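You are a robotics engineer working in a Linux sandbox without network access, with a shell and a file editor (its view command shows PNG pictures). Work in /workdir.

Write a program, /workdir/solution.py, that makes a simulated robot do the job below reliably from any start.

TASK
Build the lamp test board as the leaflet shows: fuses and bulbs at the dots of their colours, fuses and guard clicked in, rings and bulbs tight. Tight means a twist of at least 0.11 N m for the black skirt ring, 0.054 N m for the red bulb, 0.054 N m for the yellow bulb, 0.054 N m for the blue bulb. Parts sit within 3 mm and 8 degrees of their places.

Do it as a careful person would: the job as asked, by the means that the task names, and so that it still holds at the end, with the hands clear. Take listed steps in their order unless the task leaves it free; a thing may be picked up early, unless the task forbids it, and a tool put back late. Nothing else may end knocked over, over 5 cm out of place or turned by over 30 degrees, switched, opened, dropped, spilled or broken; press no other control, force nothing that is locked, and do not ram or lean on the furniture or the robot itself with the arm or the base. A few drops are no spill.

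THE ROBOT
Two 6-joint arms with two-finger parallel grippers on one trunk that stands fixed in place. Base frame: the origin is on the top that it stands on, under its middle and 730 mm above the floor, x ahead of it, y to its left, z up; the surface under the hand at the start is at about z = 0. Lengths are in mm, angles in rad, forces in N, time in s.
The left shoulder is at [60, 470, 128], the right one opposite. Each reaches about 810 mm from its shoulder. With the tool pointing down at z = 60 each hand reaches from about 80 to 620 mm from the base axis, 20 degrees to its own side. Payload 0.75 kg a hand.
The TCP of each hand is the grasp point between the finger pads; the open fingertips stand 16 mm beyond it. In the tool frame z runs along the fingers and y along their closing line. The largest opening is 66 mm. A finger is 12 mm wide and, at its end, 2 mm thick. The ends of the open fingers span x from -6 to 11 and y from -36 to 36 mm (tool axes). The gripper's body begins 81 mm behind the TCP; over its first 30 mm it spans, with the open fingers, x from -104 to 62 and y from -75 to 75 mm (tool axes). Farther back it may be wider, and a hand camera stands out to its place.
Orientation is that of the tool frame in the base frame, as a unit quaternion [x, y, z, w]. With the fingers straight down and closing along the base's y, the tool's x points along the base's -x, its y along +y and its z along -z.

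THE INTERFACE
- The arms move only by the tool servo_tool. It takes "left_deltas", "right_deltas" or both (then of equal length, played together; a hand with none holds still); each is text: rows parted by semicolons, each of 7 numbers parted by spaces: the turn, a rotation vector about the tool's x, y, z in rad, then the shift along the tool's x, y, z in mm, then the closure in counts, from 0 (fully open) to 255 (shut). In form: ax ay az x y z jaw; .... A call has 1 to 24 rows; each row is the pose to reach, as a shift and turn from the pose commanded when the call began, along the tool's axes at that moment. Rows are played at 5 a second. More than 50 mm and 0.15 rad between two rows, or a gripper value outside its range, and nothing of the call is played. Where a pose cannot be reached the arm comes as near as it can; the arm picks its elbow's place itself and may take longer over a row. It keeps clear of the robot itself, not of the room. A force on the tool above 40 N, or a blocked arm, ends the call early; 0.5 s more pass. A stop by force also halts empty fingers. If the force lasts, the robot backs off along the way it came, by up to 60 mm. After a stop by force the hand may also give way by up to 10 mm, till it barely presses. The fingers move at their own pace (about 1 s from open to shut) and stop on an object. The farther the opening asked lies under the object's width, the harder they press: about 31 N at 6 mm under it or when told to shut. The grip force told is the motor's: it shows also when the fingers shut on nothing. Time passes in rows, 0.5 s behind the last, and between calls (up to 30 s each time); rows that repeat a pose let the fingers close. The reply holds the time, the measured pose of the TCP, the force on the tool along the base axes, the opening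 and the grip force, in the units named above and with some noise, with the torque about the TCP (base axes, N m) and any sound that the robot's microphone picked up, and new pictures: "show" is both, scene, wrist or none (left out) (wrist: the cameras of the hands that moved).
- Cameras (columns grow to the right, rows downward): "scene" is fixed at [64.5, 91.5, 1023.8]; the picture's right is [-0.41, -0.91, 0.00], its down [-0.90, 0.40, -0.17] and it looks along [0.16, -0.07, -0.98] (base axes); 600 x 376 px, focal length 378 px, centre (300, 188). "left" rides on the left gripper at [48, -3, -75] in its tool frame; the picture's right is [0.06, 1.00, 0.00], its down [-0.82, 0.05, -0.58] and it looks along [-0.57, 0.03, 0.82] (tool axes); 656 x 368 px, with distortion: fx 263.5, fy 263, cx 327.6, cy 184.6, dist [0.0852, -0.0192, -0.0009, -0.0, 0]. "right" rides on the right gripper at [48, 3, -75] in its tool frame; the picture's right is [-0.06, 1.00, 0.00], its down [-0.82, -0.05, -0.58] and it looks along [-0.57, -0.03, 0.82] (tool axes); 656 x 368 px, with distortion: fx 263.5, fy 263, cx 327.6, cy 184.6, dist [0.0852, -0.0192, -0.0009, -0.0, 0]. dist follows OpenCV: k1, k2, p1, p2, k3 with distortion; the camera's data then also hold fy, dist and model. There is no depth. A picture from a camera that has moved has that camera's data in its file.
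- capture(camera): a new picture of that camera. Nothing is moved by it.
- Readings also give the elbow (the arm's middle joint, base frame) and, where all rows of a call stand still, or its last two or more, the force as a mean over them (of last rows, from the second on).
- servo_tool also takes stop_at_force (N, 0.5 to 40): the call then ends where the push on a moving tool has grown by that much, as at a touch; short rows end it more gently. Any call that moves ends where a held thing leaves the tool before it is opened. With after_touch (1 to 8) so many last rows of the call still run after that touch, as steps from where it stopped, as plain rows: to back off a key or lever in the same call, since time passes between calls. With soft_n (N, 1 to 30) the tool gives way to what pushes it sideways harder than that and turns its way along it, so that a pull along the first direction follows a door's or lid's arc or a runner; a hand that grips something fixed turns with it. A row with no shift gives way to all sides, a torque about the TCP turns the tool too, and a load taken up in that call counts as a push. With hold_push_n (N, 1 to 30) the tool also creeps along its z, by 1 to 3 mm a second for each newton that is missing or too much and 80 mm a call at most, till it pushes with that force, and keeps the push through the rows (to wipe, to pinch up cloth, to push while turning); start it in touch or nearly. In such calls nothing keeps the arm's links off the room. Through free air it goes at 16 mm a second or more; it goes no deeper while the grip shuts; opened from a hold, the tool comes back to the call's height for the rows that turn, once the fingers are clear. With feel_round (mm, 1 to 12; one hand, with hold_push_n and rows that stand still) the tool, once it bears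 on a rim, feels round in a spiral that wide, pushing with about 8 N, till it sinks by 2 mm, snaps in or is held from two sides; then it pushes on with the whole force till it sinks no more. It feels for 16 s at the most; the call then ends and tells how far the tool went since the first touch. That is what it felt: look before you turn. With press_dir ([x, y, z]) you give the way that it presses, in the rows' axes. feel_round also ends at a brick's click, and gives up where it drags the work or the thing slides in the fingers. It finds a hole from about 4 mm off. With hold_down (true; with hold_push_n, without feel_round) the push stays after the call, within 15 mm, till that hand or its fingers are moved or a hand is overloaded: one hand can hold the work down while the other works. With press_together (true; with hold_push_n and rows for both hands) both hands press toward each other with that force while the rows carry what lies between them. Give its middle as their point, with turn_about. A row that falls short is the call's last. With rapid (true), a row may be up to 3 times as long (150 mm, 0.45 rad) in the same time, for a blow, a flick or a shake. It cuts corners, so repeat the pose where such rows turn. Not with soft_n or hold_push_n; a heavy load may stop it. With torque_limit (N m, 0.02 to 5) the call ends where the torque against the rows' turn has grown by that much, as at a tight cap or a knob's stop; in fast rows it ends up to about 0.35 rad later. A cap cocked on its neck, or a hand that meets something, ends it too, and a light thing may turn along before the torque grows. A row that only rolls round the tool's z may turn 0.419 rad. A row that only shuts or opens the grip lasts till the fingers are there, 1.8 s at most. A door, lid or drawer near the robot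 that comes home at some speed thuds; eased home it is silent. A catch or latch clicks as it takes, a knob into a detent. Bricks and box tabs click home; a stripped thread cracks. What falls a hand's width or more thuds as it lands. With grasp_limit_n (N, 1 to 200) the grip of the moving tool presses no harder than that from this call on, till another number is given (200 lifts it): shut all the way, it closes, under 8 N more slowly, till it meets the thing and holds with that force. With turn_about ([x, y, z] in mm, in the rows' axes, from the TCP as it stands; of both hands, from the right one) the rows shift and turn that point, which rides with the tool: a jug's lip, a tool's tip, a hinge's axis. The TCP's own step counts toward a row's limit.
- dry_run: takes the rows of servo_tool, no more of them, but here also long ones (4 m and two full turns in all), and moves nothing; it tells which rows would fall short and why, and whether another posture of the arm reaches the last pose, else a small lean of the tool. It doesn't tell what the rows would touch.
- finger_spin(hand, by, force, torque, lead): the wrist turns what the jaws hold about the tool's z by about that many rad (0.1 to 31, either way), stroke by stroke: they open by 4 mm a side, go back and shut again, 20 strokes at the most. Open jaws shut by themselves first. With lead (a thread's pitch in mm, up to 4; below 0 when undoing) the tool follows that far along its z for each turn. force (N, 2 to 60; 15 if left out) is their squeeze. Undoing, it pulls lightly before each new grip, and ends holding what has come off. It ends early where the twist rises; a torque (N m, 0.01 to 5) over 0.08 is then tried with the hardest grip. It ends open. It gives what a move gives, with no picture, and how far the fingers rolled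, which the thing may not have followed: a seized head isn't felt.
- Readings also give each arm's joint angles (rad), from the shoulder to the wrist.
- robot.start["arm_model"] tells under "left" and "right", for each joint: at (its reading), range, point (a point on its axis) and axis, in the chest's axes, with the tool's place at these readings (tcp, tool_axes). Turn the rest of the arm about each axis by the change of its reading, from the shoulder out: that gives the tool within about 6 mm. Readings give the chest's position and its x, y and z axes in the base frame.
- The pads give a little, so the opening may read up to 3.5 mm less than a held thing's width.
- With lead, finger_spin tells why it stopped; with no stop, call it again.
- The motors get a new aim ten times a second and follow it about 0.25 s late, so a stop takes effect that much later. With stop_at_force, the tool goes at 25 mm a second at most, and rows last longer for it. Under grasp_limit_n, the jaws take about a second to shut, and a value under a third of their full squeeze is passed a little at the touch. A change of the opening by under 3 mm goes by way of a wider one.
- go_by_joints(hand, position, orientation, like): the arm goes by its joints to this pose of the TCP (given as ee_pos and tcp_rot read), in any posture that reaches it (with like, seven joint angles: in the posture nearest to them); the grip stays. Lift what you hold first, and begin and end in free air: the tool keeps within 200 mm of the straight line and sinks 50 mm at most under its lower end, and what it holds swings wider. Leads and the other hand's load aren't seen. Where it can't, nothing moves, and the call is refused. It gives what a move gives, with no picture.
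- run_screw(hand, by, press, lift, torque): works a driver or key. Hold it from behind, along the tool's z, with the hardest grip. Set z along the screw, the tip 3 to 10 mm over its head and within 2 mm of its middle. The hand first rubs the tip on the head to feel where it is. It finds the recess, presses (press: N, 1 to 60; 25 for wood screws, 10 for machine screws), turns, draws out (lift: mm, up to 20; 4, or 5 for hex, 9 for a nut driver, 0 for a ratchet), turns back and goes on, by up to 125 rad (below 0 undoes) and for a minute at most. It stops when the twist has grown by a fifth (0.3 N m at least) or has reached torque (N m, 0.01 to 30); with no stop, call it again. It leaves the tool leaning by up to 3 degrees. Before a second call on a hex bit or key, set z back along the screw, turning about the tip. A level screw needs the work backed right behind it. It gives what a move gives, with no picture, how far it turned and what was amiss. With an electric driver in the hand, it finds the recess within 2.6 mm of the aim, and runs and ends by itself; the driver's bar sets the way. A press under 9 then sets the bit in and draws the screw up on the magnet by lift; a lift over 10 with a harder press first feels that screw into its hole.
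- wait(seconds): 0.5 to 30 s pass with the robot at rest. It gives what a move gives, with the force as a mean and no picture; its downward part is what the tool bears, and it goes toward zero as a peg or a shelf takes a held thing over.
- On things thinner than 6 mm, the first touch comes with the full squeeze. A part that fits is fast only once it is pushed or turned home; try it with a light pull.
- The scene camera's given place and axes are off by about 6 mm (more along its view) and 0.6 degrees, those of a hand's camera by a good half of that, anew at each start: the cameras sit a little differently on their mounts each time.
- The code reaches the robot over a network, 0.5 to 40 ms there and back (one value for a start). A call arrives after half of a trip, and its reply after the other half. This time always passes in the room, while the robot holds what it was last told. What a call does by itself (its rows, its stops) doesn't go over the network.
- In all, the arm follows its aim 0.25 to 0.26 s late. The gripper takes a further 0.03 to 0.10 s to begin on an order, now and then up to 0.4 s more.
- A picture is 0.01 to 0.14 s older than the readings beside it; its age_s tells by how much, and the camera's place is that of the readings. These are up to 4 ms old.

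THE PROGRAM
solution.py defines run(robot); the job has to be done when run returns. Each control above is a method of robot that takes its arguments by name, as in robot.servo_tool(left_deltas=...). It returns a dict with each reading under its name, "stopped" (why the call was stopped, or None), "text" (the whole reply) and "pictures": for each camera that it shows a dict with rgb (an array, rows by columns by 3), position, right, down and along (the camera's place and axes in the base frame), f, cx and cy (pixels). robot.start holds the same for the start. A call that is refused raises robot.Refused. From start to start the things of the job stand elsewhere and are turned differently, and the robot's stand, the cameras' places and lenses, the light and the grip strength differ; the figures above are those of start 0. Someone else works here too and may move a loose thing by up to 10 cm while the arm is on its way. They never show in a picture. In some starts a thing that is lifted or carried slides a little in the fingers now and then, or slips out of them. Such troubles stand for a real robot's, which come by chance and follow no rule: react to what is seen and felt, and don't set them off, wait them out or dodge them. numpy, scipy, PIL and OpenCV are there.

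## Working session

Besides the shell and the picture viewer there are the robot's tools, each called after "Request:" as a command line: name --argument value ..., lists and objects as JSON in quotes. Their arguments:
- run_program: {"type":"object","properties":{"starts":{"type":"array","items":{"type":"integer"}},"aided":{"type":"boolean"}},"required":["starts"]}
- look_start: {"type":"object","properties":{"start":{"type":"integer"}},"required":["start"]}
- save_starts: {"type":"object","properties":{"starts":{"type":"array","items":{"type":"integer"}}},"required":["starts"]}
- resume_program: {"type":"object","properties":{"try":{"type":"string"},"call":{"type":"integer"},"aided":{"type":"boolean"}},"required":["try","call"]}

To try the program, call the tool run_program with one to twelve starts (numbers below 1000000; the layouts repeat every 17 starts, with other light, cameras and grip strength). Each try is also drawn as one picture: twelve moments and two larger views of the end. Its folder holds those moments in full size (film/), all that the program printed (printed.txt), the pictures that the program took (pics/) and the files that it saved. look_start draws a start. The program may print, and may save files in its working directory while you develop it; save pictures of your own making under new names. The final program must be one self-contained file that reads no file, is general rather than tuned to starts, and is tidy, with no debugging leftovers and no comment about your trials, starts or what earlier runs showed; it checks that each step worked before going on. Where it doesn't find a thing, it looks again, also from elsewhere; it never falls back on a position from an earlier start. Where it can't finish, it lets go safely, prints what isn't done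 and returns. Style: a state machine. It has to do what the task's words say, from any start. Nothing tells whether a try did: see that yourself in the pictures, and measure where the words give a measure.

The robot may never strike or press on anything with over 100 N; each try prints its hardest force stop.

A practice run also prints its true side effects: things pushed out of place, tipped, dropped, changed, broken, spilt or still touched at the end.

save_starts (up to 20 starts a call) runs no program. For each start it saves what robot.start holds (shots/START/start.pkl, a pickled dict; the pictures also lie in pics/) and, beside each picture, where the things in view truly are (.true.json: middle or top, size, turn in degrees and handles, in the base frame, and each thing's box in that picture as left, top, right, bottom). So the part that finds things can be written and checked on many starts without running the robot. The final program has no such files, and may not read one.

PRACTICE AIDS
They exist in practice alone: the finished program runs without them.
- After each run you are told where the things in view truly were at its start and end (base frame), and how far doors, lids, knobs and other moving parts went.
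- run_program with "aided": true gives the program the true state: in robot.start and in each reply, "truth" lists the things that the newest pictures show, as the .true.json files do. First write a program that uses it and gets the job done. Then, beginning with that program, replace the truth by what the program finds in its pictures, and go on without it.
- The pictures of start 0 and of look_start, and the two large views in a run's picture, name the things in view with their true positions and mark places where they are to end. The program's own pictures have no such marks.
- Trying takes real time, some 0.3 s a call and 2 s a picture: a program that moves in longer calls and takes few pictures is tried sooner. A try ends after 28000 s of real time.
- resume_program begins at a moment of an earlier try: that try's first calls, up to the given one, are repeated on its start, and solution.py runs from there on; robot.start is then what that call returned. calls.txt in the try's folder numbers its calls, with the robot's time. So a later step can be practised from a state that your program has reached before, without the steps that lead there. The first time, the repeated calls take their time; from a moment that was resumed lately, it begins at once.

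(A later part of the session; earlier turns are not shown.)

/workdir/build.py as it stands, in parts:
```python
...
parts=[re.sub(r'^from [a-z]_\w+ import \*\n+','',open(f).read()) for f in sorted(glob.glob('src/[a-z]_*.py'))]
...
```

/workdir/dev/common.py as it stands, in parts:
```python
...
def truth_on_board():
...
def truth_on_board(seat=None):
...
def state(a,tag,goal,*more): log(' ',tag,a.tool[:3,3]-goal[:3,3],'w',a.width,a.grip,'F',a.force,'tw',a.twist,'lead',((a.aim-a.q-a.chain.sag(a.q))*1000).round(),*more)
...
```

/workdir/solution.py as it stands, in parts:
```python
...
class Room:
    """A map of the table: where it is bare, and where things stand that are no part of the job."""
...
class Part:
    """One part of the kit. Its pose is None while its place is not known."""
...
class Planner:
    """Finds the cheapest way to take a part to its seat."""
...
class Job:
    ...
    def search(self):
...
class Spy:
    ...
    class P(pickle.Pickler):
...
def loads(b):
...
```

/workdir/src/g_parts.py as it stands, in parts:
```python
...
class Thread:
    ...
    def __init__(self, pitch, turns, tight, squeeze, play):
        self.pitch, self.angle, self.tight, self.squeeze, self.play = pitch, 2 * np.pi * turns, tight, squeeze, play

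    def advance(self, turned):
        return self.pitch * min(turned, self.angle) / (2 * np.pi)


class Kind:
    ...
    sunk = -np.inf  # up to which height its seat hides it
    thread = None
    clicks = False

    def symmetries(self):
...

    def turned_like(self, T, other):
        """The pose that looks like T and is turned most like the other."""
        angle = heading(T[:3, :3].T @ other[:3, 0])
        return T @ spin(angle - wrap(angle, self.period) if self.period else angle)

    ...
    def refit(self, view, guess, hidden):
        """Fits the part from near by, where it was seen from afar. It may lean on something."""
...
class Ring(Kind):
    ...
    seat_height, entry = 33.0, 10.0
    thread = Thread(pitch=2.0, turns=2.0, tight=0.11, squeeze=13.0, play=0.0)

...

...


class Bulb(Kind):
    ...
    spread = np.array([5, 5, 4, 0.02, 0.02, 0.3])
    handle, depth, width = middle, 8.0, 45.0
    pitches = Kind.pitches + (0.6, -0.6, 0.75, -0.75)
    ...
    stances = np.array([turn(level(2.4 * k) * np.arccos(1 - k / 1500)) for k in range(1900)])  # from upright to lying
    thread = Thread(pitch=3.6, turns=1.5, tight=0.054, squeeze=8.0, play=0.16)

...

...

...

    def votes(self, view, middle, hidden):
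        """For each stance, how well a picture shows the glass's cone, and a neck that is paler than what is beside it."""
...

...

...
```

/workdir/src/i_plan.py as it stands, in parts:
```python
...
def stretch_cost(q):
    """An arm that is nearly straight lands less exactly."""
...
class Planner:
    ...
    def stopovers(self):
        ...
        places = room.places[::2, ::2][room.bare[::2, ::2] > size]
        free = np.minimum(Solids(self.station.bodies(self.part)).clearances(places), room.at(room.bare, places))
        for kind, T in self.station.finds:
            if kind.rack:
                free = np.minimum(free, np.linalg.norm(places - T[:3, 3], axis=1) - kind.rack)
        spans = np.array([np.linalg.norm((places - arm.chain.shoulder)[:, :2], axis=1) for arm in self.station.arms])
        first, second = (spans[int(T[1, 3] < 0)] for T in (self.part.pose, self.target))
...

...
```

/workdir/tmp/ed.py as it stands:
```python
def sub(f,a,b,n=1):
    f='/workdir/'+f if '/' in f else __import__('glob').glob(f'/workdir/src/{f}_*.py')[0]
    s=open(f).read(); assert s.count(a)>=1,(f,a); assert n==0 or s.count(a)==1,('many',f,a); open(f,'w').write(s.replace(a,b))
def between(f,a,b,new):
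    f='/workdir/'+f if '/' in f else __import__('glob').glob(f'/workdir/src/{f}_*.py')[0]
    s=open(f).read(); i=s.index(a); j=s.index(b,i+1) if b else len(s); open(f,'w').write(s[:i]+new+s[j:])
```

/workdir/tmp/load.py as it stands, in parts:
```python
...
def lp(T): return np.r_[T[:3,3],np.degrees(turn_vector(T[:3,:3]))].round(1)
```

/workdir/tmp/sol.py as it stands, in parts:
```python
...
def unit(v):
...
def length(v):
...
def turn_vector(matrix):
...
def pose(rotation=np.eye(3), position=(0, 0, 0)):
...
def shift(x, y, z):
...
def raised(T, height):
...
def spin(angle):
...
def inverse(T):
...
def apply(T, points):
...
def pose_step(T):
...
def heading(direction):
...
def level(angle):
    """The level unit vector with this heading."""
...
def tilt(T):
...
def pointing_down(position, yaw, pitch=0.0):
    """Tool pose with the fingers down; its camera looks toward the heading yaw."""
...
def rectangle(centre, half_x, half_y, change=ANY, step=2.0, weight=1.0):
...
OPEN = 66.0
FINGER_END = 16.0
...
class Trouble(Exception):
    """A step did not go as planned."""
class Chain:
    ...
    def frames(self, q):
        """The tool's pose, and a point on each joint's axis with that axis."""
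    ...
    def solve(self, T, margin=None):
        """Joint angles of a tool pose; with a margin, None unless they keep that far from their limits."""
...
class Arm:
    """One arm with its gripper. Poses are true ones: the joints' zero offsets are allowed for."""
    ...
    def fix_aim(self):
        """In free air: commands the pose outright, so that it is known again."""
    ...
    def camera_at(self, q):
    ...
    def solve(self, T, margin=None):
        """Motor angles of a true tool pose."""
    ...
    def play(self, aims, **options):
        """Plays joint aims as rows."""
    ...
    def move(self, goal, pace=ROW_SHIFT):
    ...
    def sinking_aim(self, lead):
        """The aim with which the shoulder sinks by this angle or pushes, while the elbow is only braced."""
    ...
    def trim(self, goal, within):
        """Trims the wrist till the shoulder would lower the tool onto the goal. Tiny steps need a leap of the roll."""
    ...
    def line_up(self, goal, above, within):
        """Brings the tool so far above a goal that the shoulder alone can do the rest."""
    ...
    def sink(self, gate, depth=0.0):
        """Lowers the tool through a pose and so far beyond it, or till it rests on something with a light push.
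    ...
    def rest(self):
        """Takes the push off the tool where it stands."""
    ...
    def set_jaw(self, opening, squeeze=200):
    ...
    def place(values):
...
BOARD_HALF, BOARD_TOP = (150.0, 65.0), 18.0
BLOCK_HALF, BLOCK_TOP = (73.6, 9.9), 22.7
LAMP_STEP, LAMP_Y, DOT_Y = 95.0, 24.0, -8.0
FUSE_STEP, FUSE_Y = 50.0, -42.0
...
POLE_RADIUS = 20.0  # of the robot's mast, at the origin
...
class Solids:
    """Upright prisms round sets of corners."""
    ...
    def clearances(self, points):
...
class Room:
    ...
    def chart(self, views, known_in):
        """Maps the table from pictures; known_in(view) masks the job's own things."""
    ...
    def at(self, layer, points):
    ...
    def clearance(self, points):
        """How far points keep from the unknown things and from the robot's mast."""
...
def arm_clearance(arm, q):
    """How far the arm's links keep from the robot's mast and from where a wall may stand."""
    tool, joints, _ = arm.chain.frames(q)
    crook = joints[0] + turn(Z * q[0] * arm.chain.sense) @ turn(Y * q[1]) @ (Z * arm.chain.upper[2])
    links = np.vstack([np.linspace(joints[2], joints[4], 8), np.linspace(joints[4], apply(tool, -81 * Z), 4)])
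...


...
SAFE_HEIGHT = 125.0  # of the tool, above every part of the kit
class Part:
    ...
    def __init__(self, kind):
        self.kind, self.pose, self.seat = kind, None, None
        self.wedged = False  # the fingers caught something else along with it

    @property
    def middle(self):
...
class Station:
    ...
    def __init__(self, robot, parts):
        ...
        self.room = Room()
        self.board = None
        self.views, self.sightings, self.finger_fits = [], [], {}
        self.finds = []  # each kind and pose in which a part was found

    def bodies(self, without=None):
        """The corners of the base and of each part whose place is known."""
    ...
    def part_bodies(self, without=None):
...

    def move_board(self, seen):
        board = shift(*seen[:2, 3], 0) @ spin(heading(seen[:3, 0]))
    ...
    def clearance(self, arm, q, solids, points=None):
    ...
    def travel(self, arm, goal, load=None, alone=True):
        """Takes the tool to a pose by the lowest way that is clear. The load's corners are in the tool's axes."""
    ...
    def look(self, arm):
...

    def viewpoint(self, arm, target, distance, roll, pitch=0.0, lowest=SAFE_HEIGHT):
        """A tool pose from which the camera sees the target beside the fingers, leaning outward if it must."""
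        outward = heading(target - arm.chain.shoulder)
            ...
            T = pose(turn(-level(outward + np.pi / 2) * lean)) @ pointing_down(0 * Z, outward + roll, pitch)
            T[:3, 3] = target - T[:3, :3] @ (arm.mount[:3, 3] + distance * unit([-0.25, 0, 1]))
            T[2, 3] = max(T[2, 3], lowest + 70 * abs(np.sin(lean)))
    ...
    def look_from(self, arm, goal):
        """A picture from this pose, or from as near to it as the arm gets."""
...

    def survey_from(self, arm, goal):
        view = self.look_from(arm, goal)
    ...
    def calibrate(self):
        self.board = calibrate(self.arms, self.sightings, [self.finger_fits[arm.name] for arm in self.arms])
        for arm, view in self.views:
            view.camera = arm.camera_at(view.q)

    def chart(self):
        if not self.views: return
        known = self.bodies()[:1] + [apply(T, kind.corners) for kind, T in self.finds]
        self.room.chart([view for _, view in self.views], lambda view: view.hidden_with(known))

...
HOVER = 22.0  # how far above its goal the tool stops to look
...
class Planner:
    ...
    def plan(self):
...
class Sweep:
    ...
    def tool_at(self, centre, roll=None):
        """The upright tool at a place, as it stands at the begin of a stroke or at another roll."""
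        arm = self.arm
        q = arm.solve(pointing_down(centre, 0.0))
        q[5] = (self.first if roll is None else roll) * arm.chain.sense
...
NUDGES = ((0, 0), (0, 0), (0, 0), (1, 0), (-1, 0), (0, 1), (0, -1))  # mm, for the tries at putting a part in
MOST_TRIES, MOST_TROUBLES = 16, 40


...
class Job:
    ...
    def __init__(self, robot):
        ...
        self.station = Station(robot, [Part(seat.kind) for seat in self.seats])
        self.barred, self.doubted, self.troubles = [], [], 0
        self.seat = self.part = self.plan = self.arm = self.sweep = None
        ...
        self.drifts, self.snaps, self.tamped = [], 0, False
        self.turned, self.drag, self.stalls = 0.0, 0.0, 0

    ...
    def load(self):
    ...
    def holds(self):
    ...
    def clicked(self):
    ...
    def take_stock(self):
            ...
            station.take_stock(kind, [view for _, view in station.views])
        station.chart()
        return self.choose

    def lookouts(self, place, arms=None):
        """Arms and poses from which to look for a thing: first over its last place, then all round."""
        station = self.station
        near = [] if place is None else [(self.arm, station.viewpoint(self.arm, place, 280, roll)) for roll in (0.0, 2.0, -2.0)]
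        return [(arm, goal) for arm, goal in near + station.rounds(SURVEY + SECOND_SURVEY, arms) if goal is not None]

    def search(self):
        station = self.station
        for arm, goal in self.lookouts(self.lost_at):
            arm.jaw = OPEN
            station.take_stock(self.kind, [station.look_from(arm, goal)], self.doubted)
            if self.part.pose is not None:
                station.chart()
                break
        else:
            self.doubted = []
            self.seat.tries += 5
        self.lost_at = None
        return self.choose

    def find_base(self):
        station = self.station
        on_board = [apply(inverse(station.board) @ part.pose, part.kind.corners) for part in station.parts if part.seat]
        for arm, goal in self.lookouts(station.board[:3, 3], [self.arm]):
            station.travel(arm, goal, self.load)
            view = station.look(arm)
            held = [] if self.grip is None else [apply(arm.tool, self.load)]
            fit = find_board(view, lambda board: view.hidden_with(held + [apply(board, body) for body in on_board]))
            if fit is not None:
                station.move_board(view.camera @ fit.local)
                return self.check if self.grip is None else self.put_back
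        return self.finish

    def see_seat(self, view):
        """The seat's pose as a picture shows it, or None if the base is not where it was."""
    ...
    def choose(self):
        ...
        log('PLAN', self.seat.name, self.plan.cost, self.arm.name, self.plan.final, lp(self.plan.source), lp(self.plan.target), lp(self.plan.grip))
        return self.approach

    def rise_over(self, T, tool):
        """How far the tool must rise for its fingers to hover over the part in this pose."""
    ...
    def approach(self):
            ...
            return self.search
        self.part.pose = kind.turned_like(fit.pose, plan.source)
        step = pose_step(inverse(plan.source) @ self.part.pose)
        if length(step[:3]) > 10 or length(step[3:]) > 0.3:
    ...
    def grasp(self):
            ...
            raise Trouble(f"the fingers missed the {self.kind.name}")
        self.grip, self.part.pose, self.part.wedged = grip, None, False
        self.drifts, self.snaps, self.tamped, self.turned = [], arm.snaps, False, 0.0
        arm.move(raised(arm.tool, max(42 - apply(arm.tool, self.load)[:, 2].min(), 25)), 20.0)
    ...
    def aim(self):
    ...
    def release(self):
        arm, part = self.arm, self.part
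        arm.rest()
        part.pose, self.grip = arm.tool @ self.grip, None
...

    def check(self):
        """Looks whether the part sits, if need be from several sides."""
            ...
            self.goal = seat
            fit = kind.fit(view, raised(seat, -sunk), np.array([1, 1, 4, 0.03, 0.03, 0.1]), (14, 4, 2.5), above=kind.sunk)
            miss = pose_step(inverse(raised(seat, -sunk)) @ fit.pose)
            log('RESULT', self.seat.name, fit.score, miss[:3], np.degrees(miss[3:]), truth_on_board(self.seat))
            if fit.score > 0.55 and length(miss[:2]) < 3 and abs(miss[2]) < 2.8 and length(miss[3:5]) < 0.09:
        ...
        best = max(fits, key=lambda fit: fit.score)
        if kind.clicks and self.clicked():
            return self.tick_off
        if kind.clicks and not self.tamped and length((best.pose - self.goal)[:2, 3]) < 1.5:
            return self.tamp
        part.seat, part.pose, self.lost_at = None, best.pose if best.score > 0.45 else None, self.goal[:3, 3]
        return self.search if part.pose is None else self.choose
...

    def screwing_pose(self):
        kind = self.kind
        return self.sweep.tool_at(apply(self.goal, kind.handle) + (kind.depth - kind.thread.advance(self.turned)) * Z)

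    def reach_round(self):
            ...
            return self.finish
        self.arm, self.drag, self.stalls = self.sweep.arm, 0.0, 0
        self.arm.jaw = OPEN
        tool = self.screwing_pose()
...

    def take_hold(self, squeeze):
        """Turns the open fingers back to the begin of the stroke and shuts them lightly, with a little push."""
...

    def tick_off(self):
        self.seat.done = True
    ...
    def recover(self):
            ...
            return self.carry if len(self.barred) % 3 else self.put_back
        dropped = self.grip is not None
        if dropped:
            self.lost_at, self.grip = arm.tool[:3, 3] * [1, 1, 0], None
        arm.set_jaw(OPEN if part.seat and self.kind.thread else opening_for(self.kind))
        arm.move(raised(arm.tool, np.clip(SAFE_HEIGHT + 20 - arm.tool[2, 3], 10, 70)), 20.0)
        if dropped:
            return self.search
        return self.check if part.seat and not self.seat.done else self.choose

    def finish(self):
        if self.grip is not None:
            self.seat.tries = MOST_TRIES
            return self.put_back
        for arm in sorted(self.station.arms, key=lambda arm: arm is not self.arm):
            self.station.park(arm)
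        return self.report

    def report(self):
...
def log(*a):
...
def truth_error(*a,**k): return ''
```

View /workdir/tmp/b.png

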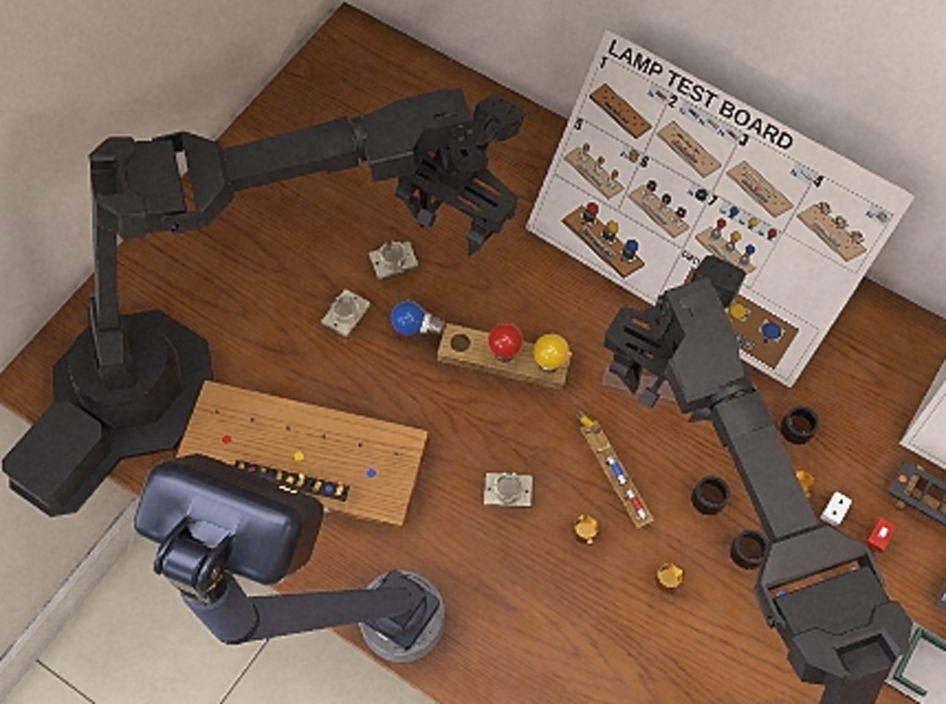

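```bash
cd /workdir/tmp; cat > e1.py <<'EOF'
from ed import *
open('/workdir/src/i_plan.py','a').write('''

def awkwardness(arms, board):
    """By how many mm the worst seat of a base in this pose is too near or too far for the arm that suits it best."""
    def strain(arm, place):
        return max(-arm_clearance(arm, arm.solve(pointing_down(place, 0.0))), length((place - arm.chain.shoulder)[:2]) - 600)

    places = [(i * LAMP_STEP, LAMP_Y, 125) for i in (-1, 0, 1)] + [(i * FUSE_STEP, FUSE_Y, 60) for i in (-1, 0, 1)]
    return max(min(strain(arm, place) for arm in arms) for place in apply(board, places))


class Tow:
    """How a hand takes the bare base by its fuse block, and the clear way along which it draws it to a handier place."""

    def __init__(self, station):
        board, solids = station.board, Solids(station.part_bodies())
        rim = apply(board, rectangle(0 * Z, *BOARD_HALF, step=10.0).points)

        def room(way):
            return min(station.free_round(rim + way).min(), -station.room.at(station.room.depth, rim + way).max())

        least, options = min(10.0, room(0 * Z) - 4), [(awkwardness(station.arms, board), 0 * Z)]
        for angle in np.arange(24) * np.pi / 12:
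            for way in itertools.takewhile(lambda way: room(way) > least, np.outer(np.arange(10, 140, 10), level(angle))):
                strain = max(awkwardness(station.arms, shift(*way) @ board), -12)
                options.append((strain + 0.1 * length(way) - 0.2 * min(room(way), 30), way))
        self.way = min(options, key=lambda option: option[0])[1]

        def cost(arm, tool):
            postures = [arm.solve(T, 0.06) for T in (tool, raised(tool, 50), shift(*self.way) @ tool)]
            if any(q is None for q in postures):
                return np.inf
            return max(stretch_cost(q) + 0.03 * q[5] ** 2 - 0.05 * min(station.clearance(arm, q, solids), 20) for q in postures)

        tools = [board @ pointing_down((x, FUSE_Y, BOARD_TOP + FINGER_END), yaw) for x in (0, 50, -50) for yaw in (0, np.pi)]
        self.arm, self.tool = min(itertools.product(station.arms, tools), key=lambda pair: cost(*pair))
''')
sub('i','''        free = np.minimum(Solids(self.station.bodies(self.part)).clearances(places), room.at(room.bare, places))
        for kind, T in self.station.finds:
            if kind.rack:
                free = np.minimum(free, np.linalg.norm(places - T[:3, 3], axis=1) - kind.rack)
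''','''        free = np.min([self.station.free_round(places, self.part), Solids(self.station.bodies()[:1]).clearances(places),
                       room.at(room.bare, places)], 0)
''')
sub('h','''    def move_board(self''','''    def free_round(self, places, without=None):
        """How far places on the table are from the parts, and from the racks on which they may have been found."""
        free = Solids(self.part_bodies(without)).clearances(places)
        for kind, T in self.finds:
            if kind.rack:
                free = np.minimum(free, np.linalg.norm(places - T[:3, 3], axis=1) - kind.rack)
        return free

    def move_board(self''')
sub('f','''    tool, joints, _ = arm.chain.frames(q)
''','''    q = q + arm.offsets
    tool, joints, _ = arm.chain.frames(q)
''')
sub('h','''        known = self.bodies()[:1] + [apply(T, kind.corners) for kind, T in self.finds]
''','''        known = [self.first_place] + [apply(T, kind.corners) for kind, T in self.finds]
''')
sub('h','''        for arm, view in self.views:
            view.camera = arm.camera_at(view.q)
''','''        self.first_place = self.bodies()[0]
        for arm, view in self.views:
            view.camera = arm.camera_at(view.q)
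''')
sub('h','''        self.board = None
''','''        self.board = self.first_place = None  # the base's pose, and its corners when the table was surveyed
''')
EOF
python3 e1.py; cd ..; cat tmp/pl.py | head -30; cat > tmp/x.py <<'EOF'
from load import *
for s in range(17):
    st=pickle.load(open(f'shots/{s}/start.pkl','rb')); T=json.load(open(glob.glob(f'shots/{s}/pics/*scene.true.json')[0])); T=T if isinstance(T,list) else T['things']
    class R: start=st
    arms=[Arm(R,n) for n in('left','right')]; b=[t for t in T if 'base' in t['name']][0]
    print(s,b['centre'][:2],b['yaw'],round(awkwardness(arms,shift(*b['centre'][:2],0)@spin(np.radians(b['yaw'])))),[(t['name'],t['tilt']) for t in T if t['tilt']>3],end=' | ')
EOF
python3 tmp/x.py
```

```text
# offline planner test: teleports parts through the whole job from each run's first 'choose' state
import sys,glob,os,zlib,time,re; os.makedirs('tmp/w',exist_ok=True); R=[os.path.abspath(r) for a in sys.argv[1:] for r in sorted(glob.glob(f'runs/{a}'))]
sys.path[:0]=['/workdir','/workdir/tmp']; from load import events,alltruth,same; os.chdir('tmp/w'); import solution as s, numpy as np
s.log=lambda *a:None; s.Arm.can_take=lambda self,p:np.ones(len(p),bool)
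for r in R:
    f=min(glob.glob(r+'/state_*_choose.pkz'),key=lambda f:int(f.split('_')[-2])); old=s.loads(zlib.decompress(open(f,'rb').read())); job=old; S=job.station; S.room.places=s.Room().places
    T=alltruth(events(r),60); out=''; t0=time.time()
    for p in S.parts:
        for k,v in vars(s.Part(p.kind)).items(): vars(p).setdefault(k,v)
        if p.pose is None: out+=f' MISSING {p.kind.name}'
    while True:
        n=job.choose().__name__
        if n!='approach': out+=' '+n; break
        P=job.plan; out+=f" {job.kind.name.split()[-1][:2]}:{P.arm.name[0]}{P.cost:.1f}"+(f"p{np.arccos(-P.grip[2,2]):.2f}" if P.grip[2,2]>-.99 else '')+('' if P.final else f'@{P.target[0,3]:.0f},{P.target[1,3]:.0f}')
        job.part.pose=P.target
        if P.final:
            job.part.seat=job.seat; job.seat.done=True
            if job.kind.thread: out+=f'/{max(s.Sweep(S,a,job.part).span for a in S.arms):.0f}'
    print(r[-7:],f'{time.time()-t0:.0f}s',out)
0 [242.0, -43.0] -84.0 -113 [] | 1 [313.0, 111.0] -92.0 -69 [] | 2 [255.0, -80.0] -90.0 -95 [] | 3 [292.0, 89.0] -93.0 -73 [] | 4 [305.0, 70.0] -90.0 -80 [] | 5 [316.0, 17.0] -90.0 -67 [] | 6 [208.0, 84.0] 95.0 -58 [] | 7 [103.0, 227.0] -70.0 103 [('yellow fuse', 22), ('blue bulb', 83)] | 8 [257.0, -131.0] -90.0 -72 [] | 9 [305.0, 70.0] -90.0 -80 [] | 10 [289.0, -15.0] -90.0 -79 [] | 11 [248.0, -1.0] -89.0 -85 [] | 12 [243.0, 89.0] 51.0 -100 [] | 13 [157.0, 62.0] -96.0 -51 [] | 14 [262.0, 68.0] -95.0 -108 [] | 15 [252.0, 142.0] -89.0 -63 [] | 16 [307.0, 59.0] -87.0 -85 [] | 
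```

```bash
cd /workdir/tmp; cat > e1.py <<'EOF'
from ed import *
between('j','''    def take_hold(self''','''    def tick_off''','''    def take_hold(self, roll):
        """Turns the open fingers to the begin of a stroke and shuts them, less hard than would turn the base."""
        arm, tool = self.arm, self.screwing_pose(roll)
        arm.trim(pose(arm.tool[:3, :3], np.r_[tool[:2, 3], arm.tool[2, 3]]), 2.0)
        arm.roll(roll * arm.chain.sense, 0.4)
        if abs(arm.tool[2, 3] - tool[2, 3]) > 3:
            arm.line_up(tool, 0.0, 1.0)
        arm.trim(pose(tool[:3, :3], np.r_[tool[:2, 3], arm.tool[2, 3]]), 1.0)
        arm.jaw = self.kind.width + 6
        arm.rest()
        arm.set_jaw(0, self.kind.thread.squeeze * (1 + 0.1 * self.stalls))
        if not self.holds():
            raise Trouble(f"the fingers missed the {self.kind.name}")

    def let_go(self):
        self.arm.set_jaw(OPEN)
        self.arm.rest()
        self.arm.fix_aim()

    def lift_off(self):
        self.let_go()
        self.arm.move(raised(self.arm.tool, self.rise_over(self.part.pose, self.arm.tool)), 20.0)

    def stroke_left(self):
        return self.sweep.first + self.sweep.span - self.arm.aim[5] * self.arm.chain.sense

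    def twist_by(self, angle, pace, **options):
        """Turns the held part clockwise by so many rad a row; tells whether the twist stopped it."""
        arm = self.arm
        begin = arm.q[5]
        stalled = arm.roll(arm.aim[5] + angle * arm.chain.sense, pace, **options)
        self.turned += (arm.q[5] - begin) * arm.chain.sense
        #D state(arm, 'rolled', self.screwing_pose(), f'by {angle:.2f} turned {self.turned * 100:.0f} tw {arm.twist * 1000:.0f}', stalled)
        return stalled

    def screw(self):
        """One brisk stroke with a little push, which ends shortly before the thread does."""
        thread = self.kind.thread
        self.take_hold(self.sweep.first)
        self.arm.play([self.arm.sinking_aim(0.007)])
        brisk = min(thread.angle - 0.4 - self.turned, self.sweep.span)
        if brisk > 0.1 and self.stalls == 0 and self.twist_by(brisk, 0.3, torque_limit=thread.limit):
            return self.start_over
        if self.stroke_left() > 0.5 or brisk <= 0.1:
            return self.tighten
        self.let_go()
        return self.screw

    def tighten(self):
        """Turns slowly till the twist stops the wrist twice at the same place."""
        arm, thread = self.arm, self.kind.thread
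        centre = arm.tool[:2, 3]
        if self.twist_by(min(0.8, self.stroke_left()), SLOW, torque_limit=thread.limit):
            self.twist_by(-SLOW, SLOW)
            if self.twist_by(0.25, SLOW, torque_limit=thread.limit):
                self.twist_by(2 * SLOW, SLOW)
                self.twist_by(-SLOW / 2 - thread.play / 2, SLOW)
                self.lift_off()
                return self.check_tight
        slipping = length(arm.tool[:2, 3] - centre) > 3 or self.turned > thread.angle + 2 * np.pi * (1 + self.stalls)
        self.twist_by(-SLOW, SLOW)
        if slipping:
            return self.start_over
        if self.stroke_left() > 0.5:
            return self.tighten
        self.let_go()
        return self.screw

    def start_over(self):
        """Lets go of a part on which the fingers have slipped, since that may have shifted the base."""
        self.stalls += 1
        self.lift_off()
        return self.check if self.stalls < 6 else self.finish

    def check_tight(self):
        """A part that is tight too early and stands too high is cocked."""
        thread, arm = self.kind.thread, self.arm
        view = self.station.look(arm)
        seat = self.see_seat(view)
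        if seat is None:
            return self.find_base
        fit, miss = self.miss_in(view, raised(seat, -thread.advance(np.inf)))
        #D log('TIGHT', self.seat.name, f'{self.turned * 100:.0f}', fit.score, miss[:3], truth_on_board(self.seat))
        if self.turned < thread.angle - 0.8 and miss[2] > 1.2:
            return self.unscrew
        self.part.pose = raised(self.station.board @ self.seat.pose, -thread.advance(np.inf))
        return self.tick_off

    def unscrew(self):
        """One stroke back, till a cocked part is free again."""
        self.take_hold(self.sweep.first + self.sweep.span)
        self.twist_by(-min(self.turned + 1, self.sweep.span), 0.3)
        if self.turned > -0.5:
            self.let_go()
            return self.unscrew
        self.turned = 0.0
        return self.start_over

''')
sub('j','''    def screwing_pose(self):
        kind = self.kind
        return self.sweep.tool_at(apply(self.goal, kind.handle) + (kind.depth - kind.thread.advance(self.turned)) * Z)
''','''    def screwing_pose(self, roll=None):
        kind = self.kind
        return self.sweep.tool_at(apply(self.goal, kind.handle) + (kind.depth - kind.thread.advance(self.turned)) * Z, roll)
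''')
sub('j','''        self.arm, self.drag, self.stalls = self.sweep.arm, 0.0, 0
''','''        self.arm = self.sweep.arm
''')
sub('j','self.turned, self.drag, self.stalls = 0.0, 0.0, 0','self.turned, self.stalls = 0.0, 0')
sub('j','''self.drifts, self.snaps, self.tamped, self.turned = [], arm.snaps, False, 0.0''','''self.drifts, self.snaps, self.tamped, self.turned, self.stalls = [], arm.snaps, False, 0.0, 0''')
sub('j','''MOST_TRIES, MOST_TROUBLES = 16, 40
''','''MOST_TRIES, MOST_TROUBLES, MOST_TOWS = 16, 40, 4
SLOW = 0.04  # rad a row: the wrist overshoots a stop by about a row, and slipping fingers shove the lamp aside
''')
sub('j','self.barred, self.doubted, self.troubles = [], [], 0','self.barred, self.doubted, self.troubles, self.tows = [], [], 0, 0')
sub('j','''            fit = kind.fit(view, raised(seat, -sunk), np.array([1, 1, 4, 0.03, 0.03, 0.1]), (14, 4, 2.5), above=kind.sunk)
            miss = pose_step(inverse(raised(seat, -sunk)) @ fit.pose)
''','''            fit, miss = self.miss_in(view, raised(seat, -sunk))
''')
sub('j','''    def check(self):''','''    def miss_in(self, view, home):
        """The fit of the part near the pose in which it should sit, and its step from there."""
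        fit = self.kind.fit(view, home, np.array([1, 1, 4, 0.03, 0.03, 0.1]), (14, 4, 2.5), above=self.kind.sunk)
        return fit, pose_step(inverse(home) @ fit.pose)

    def check(self):''')
sub('j','''        if kind.clicks and self.clicked():
            return self.tick_off
''','''        if kind.clicks and self.clicked():
            return self.tick_off
        if self.turned > 0.5 and length(apply(best.pose, kind.middle) - apply(self.goal, kind.middle)) < 12:
            return self.reach_round
''')
sub('j','''        station.chart()
        return self.choose

    def lookouts''','''        station.chart()
        return self.tow_base

    def tow_base(self):
        """Draws the bare base away from where no arm has room to work on it."""
        station = self.station
        self.tows += 1
        if self.tows > MOST_TOWS or awkwardness(station.arms, station.board) < 0:
            return self.choose
        tow = Tow(station)
        #D log('TOW', awkwardness(station.arms, station.board), tow.way, tow.arm.name, lp(tow.tool))
        if not tow.way.any():
            return self.choose
        arm = self.arm = tow.arm
        arm.jaw = opening = 2 * BLOCK_HALF[1] + 14
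        station.travel(arm, raised(tow.tool, 40))
        arm.line_up(tow.tool, 4.0, 1.0)
        arm.sink(tow.tool, 2)
        arm.set_jaw(0)
        arm.rest()
        #D state(arm, 'closed', tow.tool)
        if abs(arm.width - 2 * BLOCK_HALF[1]) < 4:
            grip = inverse(arm.tool) @ station.board
            arm.move(shift(*tow.way) @ arm.tool, 8.0)
            station.move_board(arm.tool @ grip)
        #D state(arm, 'towed', shift(*tow.way) @ tow.tool)
        arm.set_jaw(opening)
        arm.move(raised(arm.tool, 40), 20.0)
        return self.find_base

    def lookouts''')
sub('j','''                return self.check if self.grip is None else self.put_back
''','''                return self.go_on
''')
between('j','''        dropped = self.grip is not None''','''    def finish''','''        dropped = self.grip is not None
        if dropped:
            self.lost_at, self.grip = arm.tool[:3, 3] * [1, 1, 0], None
        if arm.jaw == 0:
            arm.set_jaw(min(arm.width + 17, OPEN))
        arm.move(raised(arm.tool, np.clip(SAFE_HEIGHT + 20 - arm.tool[2, 3], 10, 70)), 20.0)
        return self.search if dropped else self.go_on

    def go_on(self):
        """Takes the job up again after a break."""
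        if self.part is None:
            return self.tow_base
        if self.grip is not None:
            return self.put_back
        return self.check if self.part.seat and not self.seat.done else self.choose

''')
sub('j','''        arm, part = self.arm, self.part
        if arm is None:''','''        arm = self.arm
        if arm is None:''')
sub('g','''        self.pitch, self.angle, self.tight, self.squeeze, self.play = pitch, 2 * np.pi * turns, tight, squeeze, play
''','''        self.pitch, self.angle, self.squeeze, self.play = pitch, 2 * np.pi * turns, squeeze, play
        self.limit = tight + 0.03
''')
sub('g','self.pitch * min(turned, self.angle)','self.pitch * np.clip(turned, 0, self.angle)')
sub('g','squeeze=13.0','squeeze=18.0'); sub('g','squeeze=8.0','squeeze=12.0'); sub('g','middle, 8.0, 45.0','middle, 8.0, 44.0')
# side look
sub('h','''    def viewpoint(self, arm, target, distance, roll, pitch=0.0, lowest=SAFE_HEIGHT):
        """A tool pose from which the camera sees the target beside the fingers, leaning outward if it must."""''','''    def viewpoint(self, arm, target, distance, roll, pitch=0.0, slant=0.25, lowest=SAFE_HEIGHT):
        """A tool pose from which the camera sees the target at this slant to the fingers, leaning if it must."""''')
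sub('h','unit([-0.25, 0, 1])','unit([-slant, 0, 1])')
sub('h','''    def survey_from(self''','''    def side_views(self, arm, part):
        """Pictures of a part from low down, from those sides where no other part is in the way."""
        solids, target = Solids(self.part_bodies(part)), part.middle * [1, 1, 0.6]
        arm.jaw = OPEN
        for roll in (0.0, 1.8, -1.8, 0.9, -0.9, 2.6, -2.6):
            goal = self.viewpoint(arm, target, 220, roll, 0.1, 1.1, 85)
            if goal is not None and solids.clearances(np.linspace(target, (goal @ arm.mount)[:3, 3], 25)[3:]).min() > 8:
                yield self.look_from(arm, goal)

    def survey_from(self''')
sub('h','''        self.wedged = False  # the fingers caught something else along with it
''','''        self.wedged = False  # the fingers caught something else along with it
        self.sized_up_at = np.inf  # where it was when it was last seen from the side
''')
sub('j','''        return self.approach

''','''        return self.size_up if self.kind.stances is not None and length(self.part.middle - self.part.sized_up_at) > 12 else self.approach

    def size_up(self):
        """Looks at a bulb from the side, since from above its ball hides which way it points."""
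        kind, part = self.kind, self.part
        middle, votes = part.middle, 0.1 * kind.stances[:, :, 2] @ part.pose[:3, 2]
        for view in itertools.islice(self.station.side_views(self.arm, part), 3):
            fit = kind.refit(view, part.pose, view.hidden)
            if fit.score > 0.55:
                middle = apply(fit.pose, kind.middle)
                votes = votes + kind.votes(view, middle, view.hidden)
            #D log('  sized', fit.score, votes.max(), votes[0], np.degrees(turn_vector(kind.stances[votes.argmax()])), truth_error(kind, fit.pose))
            if votes[:16].max() > max(0.6, votes.max() - 0.05):
                break
        part.pose, part.sized_up_at = kind.standing(middle, votes), middle
        return self.choose

''')
sub('j','''        self.grip, self.part.pose, self.part.wedged = grip, None, False
''','''        self.grip, self.part.pose, self.part.wedged, self.part.sized_up_at = grip, None, False, np.inf
''')
sub('g','''    thread = None
''','''    stances = None  # the ways it may point, if a look from above does not tell
    thread = None
''')
open('/workdir/src/g_parts.py','a').write('''
    def standing(self, middle, votes):
        """The pose with the most votes that keeps the neck above the table. Nearly upright counts as upright."""
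        possible = middle[2] - self.middle[2] * self.stances[:, 2, 2] > -12
        stance = self.stances[np.argmax(votes - 10 * ~possible)]
        return pose(stance if tilt(stance) > 0.15 else np.eye(3), middle) @ shift(*-self.middle)
''')
sub('j','''        self.part.pose = kind.turned_like(fit.pose, plan.source)
''','''        self.part.pose = kind.turned_like(fit.pose, plan.source)
''')
sub('g','''    def votes(self''','''    def turned_like(self, T, other):
        return shift(*apply(T, self.middle) - apply(other, self.middle)) @ other

    def votes(self''')
EOF
python3 e1.py; cd ..; cat > dev/t9.py <<'EOF'
def side_data(job,part,arm):
    for v in job.station.side_views(arm,part): log('  side',part.kind.name)
def prepare(job):
    stock=job.take_stock
    def take_stock():
        nxt=stock(); x,y=job.station.board[:2,3]
        if x>280: 
            rng=np.random.default_rng(int(x)); count=[0]
            for s in job.seats[:2]: s.done=True
            def carry():
                arm=job.arm; job.goal=job.plan.target; f=arm.follow
                def follow(path):
                    k=max(2,int(len(path)*rng.uniform(.2,1))); f(path[:k])
                arm.follow=follow
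                try: job.station.travel(arm,raised(job.goal@inverse(job.grip),job.kind.entry+HOVER),job.load)
                finally: del arm.follow
                low=apply(arm.tool,job.load)[:,2].min(); at=arm.tool[:3,3]; arm.jaw=job.kind.width+17
                arm.move(shift(*unit((job.goal[:3,3]-at)*[1,1,0])*60)@arm.tool); job.grip=None; arm.move(raised(arm.tool,50)); arm.jaw=OPEN
                g=job.station.viewpoint(arm,at*[1,1,0],280,0.)
                if g is not None: job.station.look_from(arm,g)
                log('DROP',job.kind.name,low,at,[(t['centre'],t['tilt']) for t in SPY.truth if t['name'].split()[-1]==job.kind.name.split()[-1] and t['name'][0]==job.kind.name[0] and length((t['centre']-at)[:2])<130])
                job.seat.done=True; job.station.parts.remove(job.part); return job.choose
            job.carry=carry
            return nxt
        c='blue' if y>200 or y<-60 else 'yellow'
        for s in job.seats: s.done=f'{c} dot' not in s.name and not(y>200 and s.name in('yellow fuse',))
        fin=job.finish
        def finish():
            S=job.station
            if job.grip is None:
              for p in [p for p in S.parts if isinstance(p.kind,Bulb) and p.seat is None and p.pose is not None][:2]:
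                arm=min(S.arms,key=lambda a:length(a.chain.shoulder-p.middle)); job.arm=arm
                d=level(heading(p.middle-arm.chain.shoulder)*0+np.pi+ (0.6 if p.kind.colour=='red' else -.3)); T=pointing_down(p.middle+8*Z,np.pi/2*-arm.side); arm.jaw=OPEN
                S.travel(arm,raised(T,50)); arm.move(T,20); arm.set_jaw(50); arm.move(shift(*-21*X)@T,6); arm.set_jaw(OPEN); arm.move(raised(arm.tool,60),20)
                side_data(job,p,arm)
            return fin()
        job.finish=finish
        return nxt
    job.take_stock=take_stock
def on_state(job,state): 
    log('--',state.__name__)
    if SPY.clock>750: raise RuntimeError('time')
EOF
cat tmp/sim.py | head -50; python3 build.py common t9
```

```text
# a kinematic stand-in robot to catch code errors offline
import sys,pickle; sys.path[:0]=['.','tmp']
import numpy as np,os
os.makedirs('tmp/w',exist_ok=True)
from load import picture,pics,events,Fake
run='/workdir/runs/008_start4'; P=pics(run); EV=[e for e in events(run) if e['kind']=='view']; F=Fake(run); os.chdir('tmp/w'); sys.path.insert(0,'/workdir')
import solution as s
class R:
    Refused=KeyError
    def __init__(r):
        r.start=F.start; r.k=0; r.ch={n:s.Chain(r.start['arm_model'][n],r.start['chest position']) for n in('left','right')}
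        r.q={n:np.array(r.start[n+'_joint angles'])[s.JOINTS] for n in r.ch}
    def reply(r,show=None):
        if show and r.k<26: e=EV[r.k]; r.q[e['arm']]=e['q']+r.ch[e['arm']].sag(e['q'])
        d=dict(r.start,stopped=None,text='',pictures={})
        for n,q in r.q.items():
            q=q-r.ch[n].sag(q);T=r.ch[n].tool(q); d[n+'_joint angles']=np.insert(q,2,0); d[n+'_ee_pos']=T[:3,3]; d[n+'_tcp_rot']=s.Rotation.from_matrix(T[:3,:3]).as_quat()
        if show: p=picture(P[r.k%len(P)]); r.k+=1; p['rgb']=p['rgb']*(r.k<=26); d['pictures']={'left':p,'right':p}
        return d
    def go_by_joints(r,**k): return r.reply()
    def dry_run(r,**k): return dict(text="")
    def servo_tool(r,show=None,**k):
        for n in r.q:
            if n+'_deltas' in k:
                v=np.array(k[n+'_deltas'].split(';')[-1].split(),float); r.q[n]=r.ch[n].solve(r.ch[n].tool(r.q[n])@s.step_pose(np.r_[v[3:6],v[:3]]))
        return r.reply(show)
s.run(R()); print(open('log.txt').read()[-int(sys.argv[1]):])
2400 lines
```

```bash
cd /workdir; cat > tmp/st.py <<'EOF'
import sys,glob,os,zlib,time,re; os.makedirs('/workdir/tmp/w',exist_ok=True)
sys.path[:0]=['/workdir','/workdir/tmp']; os.chdir('/workdir/tmp/w'); import solution as s, numpy as np
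from solution import *
s.log=print; s.Arm.can_take=lambda self,p:np.ones(len(p),bool)
def get(run,name='*_choose'):
    f=min(glob.glob(f'/workdir/runs/{run}/state_{name}.pkz'),key=lambda f:int(re.search(r'state_(\d+)',f)[1])); job=s.loads(zlib.decompress(open(f,'rb').read())); job.station.room.places=s.Room().places
    for p in job.station.parts:
        for k,v in vars(s.Part(p.kind)).items(): vars(p).setdefault(k,v)
    return job,job.station
EOF
cat > tmp/x.py <<'EOF'
from st import *
job,S=get('018_start41'); t=time.time(); T=Tow(S); print(time.time()-t,lp(S.board),T.way,T.arm.name,lp(T.tool),awkwardness(S.arms,S.board),awkwardness(S.arms,shift(*T.way)@S.board))
print([(p.kind.name,None if p.pose is None else lp(p.pose)) for p in S.parts if 'bulb' in p.kind.name or 'foot' in p.kind.name])
S.move_board(shift(*T.way)@S.board)
S.look_from=lambda a,g:lp(g)
for p in S.parts[-3:]:
    if p.pose is not None: print(list(S.side_views(S.arms[0],p))); P=Planner(S,p,S.board@job.seats[S.parts.index(p)].pose,[]).plan(); print(P.cost,P.final)
EOF
python3 tmp/x.py
```

```text
0.3047139644622803 [ 99.4 225.9   0.    0.    0.  -70.1] [-23.29 -86.93   0.  ] left [ 59.9 211.6  34.  103.4 147.4   0. ] 103.82340871655447 23.169347447878522
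[('cream foot', array([295.4, 298.7,   1.2,  -0. ,  -0. ,   2.9])), ('cream foot', array([204. , -16.7,   1. ,   0.1,  -0.1, 120. ])), ('cream foot', array([400. , 293.7,   0.3,   0.2,  -0.1, 142.3])), ('red bulb', array([357.8,  85.3,  -1.3,   0. ,   0. ,   0.1])), ('yellow bulb', array([377.1,  29.5,   4.2,  -0.3,   0.2,  -0. ])), ('blue bulb', array([353.8, 180. ,   6.6, -75.7,  50.1,  92.3]))]
[array([283.1, 180.3,  85. ,  77. , 157. ,  -3.9]), array([282.3,  -9. ,  85. , -75.1, 157.8,   3.8]), array([467.3, 136.5,  85. , 174.5,  38.1,  -8.7]), array([237. ,  85.8,  85. ,   1. , 174.3,  -0.1]), array([385.8, 202.9,  85. , 138.8, 108.8,  -6.9]), array([459.1,  57.6, 110.9, 167.2, -31.9,   9.4])]
0.3810525090359525 True
[array([293.9, -55.5,  94.7, -72.2, 157.3,  -8.3]), array([483.8,  83.6,  94.7, 168.3,  33.1,  -3.4]), array([256.5,  34.4,  87.9,   4. , 174.2,  -0.2]), array([409.3, 146.3,  87.9, 140.7, 106.4,  -7. ]), array([ 369.9,  -65.1,  125.4,  130.5, -118.8,   30. ]), array([470.5,   8.4, 125.1, 160.5, -33.8,  17.5])]
0.35934574179729173 True
[array([243.5, 305.3,  85. ,  62.1, 163.2,  -3.1]), array([277.5, 119. ,  85. , -89.4, 150.5,   4.5]), array([432.7, 296. ,  85. , 169.7,  53.8,  -8.5]), array([215.5, 203.9,  85. , -15. , 173.6,   0.8]), array([340.3, 346.3,  85. , 127.9, 120.8,  -6.4]), array([ 379.5,  103. ,  104.3, -138.4,  102.7,   31.3]), array([ 453.4,  204.2,   85. , -178.5,   16.7,    8.9])]
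2.5123345560734616 True
```

```bash
cd /workdir/tmp; cat > e1.py <<'EOF'
from ed import *
sub('h','''    def free_round(self, places, without=None):
        """How far places on the table are from the parts, and from the racks on which they may have been found."""''','''    def free_round(self, places, without=None, caution=1.0):
        """How far places on the table are from the parts, and from the racks on which they may have been found."""''')
sub('h','axis=1) - kind.rack)','axis=1) - caution * kind.rack)')
sub('i','station.free_round(rim + way).min()','station.free_round(rim + way, caution=0.45).min()')
sub('i','''        return max(-arm_clearance(arm, arm.solve(pointing_down(place, 0.0))), length((place - arm.chain.shoulder)[:2]) - 600)
''','''        return max(-arm_clearance(arm, arm.solve(pointing_down(place, 0.0))), POLE_RADIUS + 80 - length(place[:2]),
                   length((place - arm.chain.shoulder)[:2]) - 600)
''')
sub('i','np.arange(10, 140, 10)','np.arange(10, 170, 10)')
sub('i','np.arange(24) * np.pi / 12:\n            for way','np.arange(36) * np.pi / 18:\n            for way')
EOF
python3 e1.py; cd ..; python3 build.py common t9; python3 tmp/x.py | grep -v array
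```

```text
2401 lines
0.5124788284301758 [ 99.4 225.9   0.    0.    0.  -70.1] [103.37 -37.62   0.  ] left [ 76.9 164.6  34.  103.4 147.4   0. ] 103.82340871655447 8.840757808687954
0.37713667694644437 True
0.35969109268274213 True
2.5153845918417956 True
```

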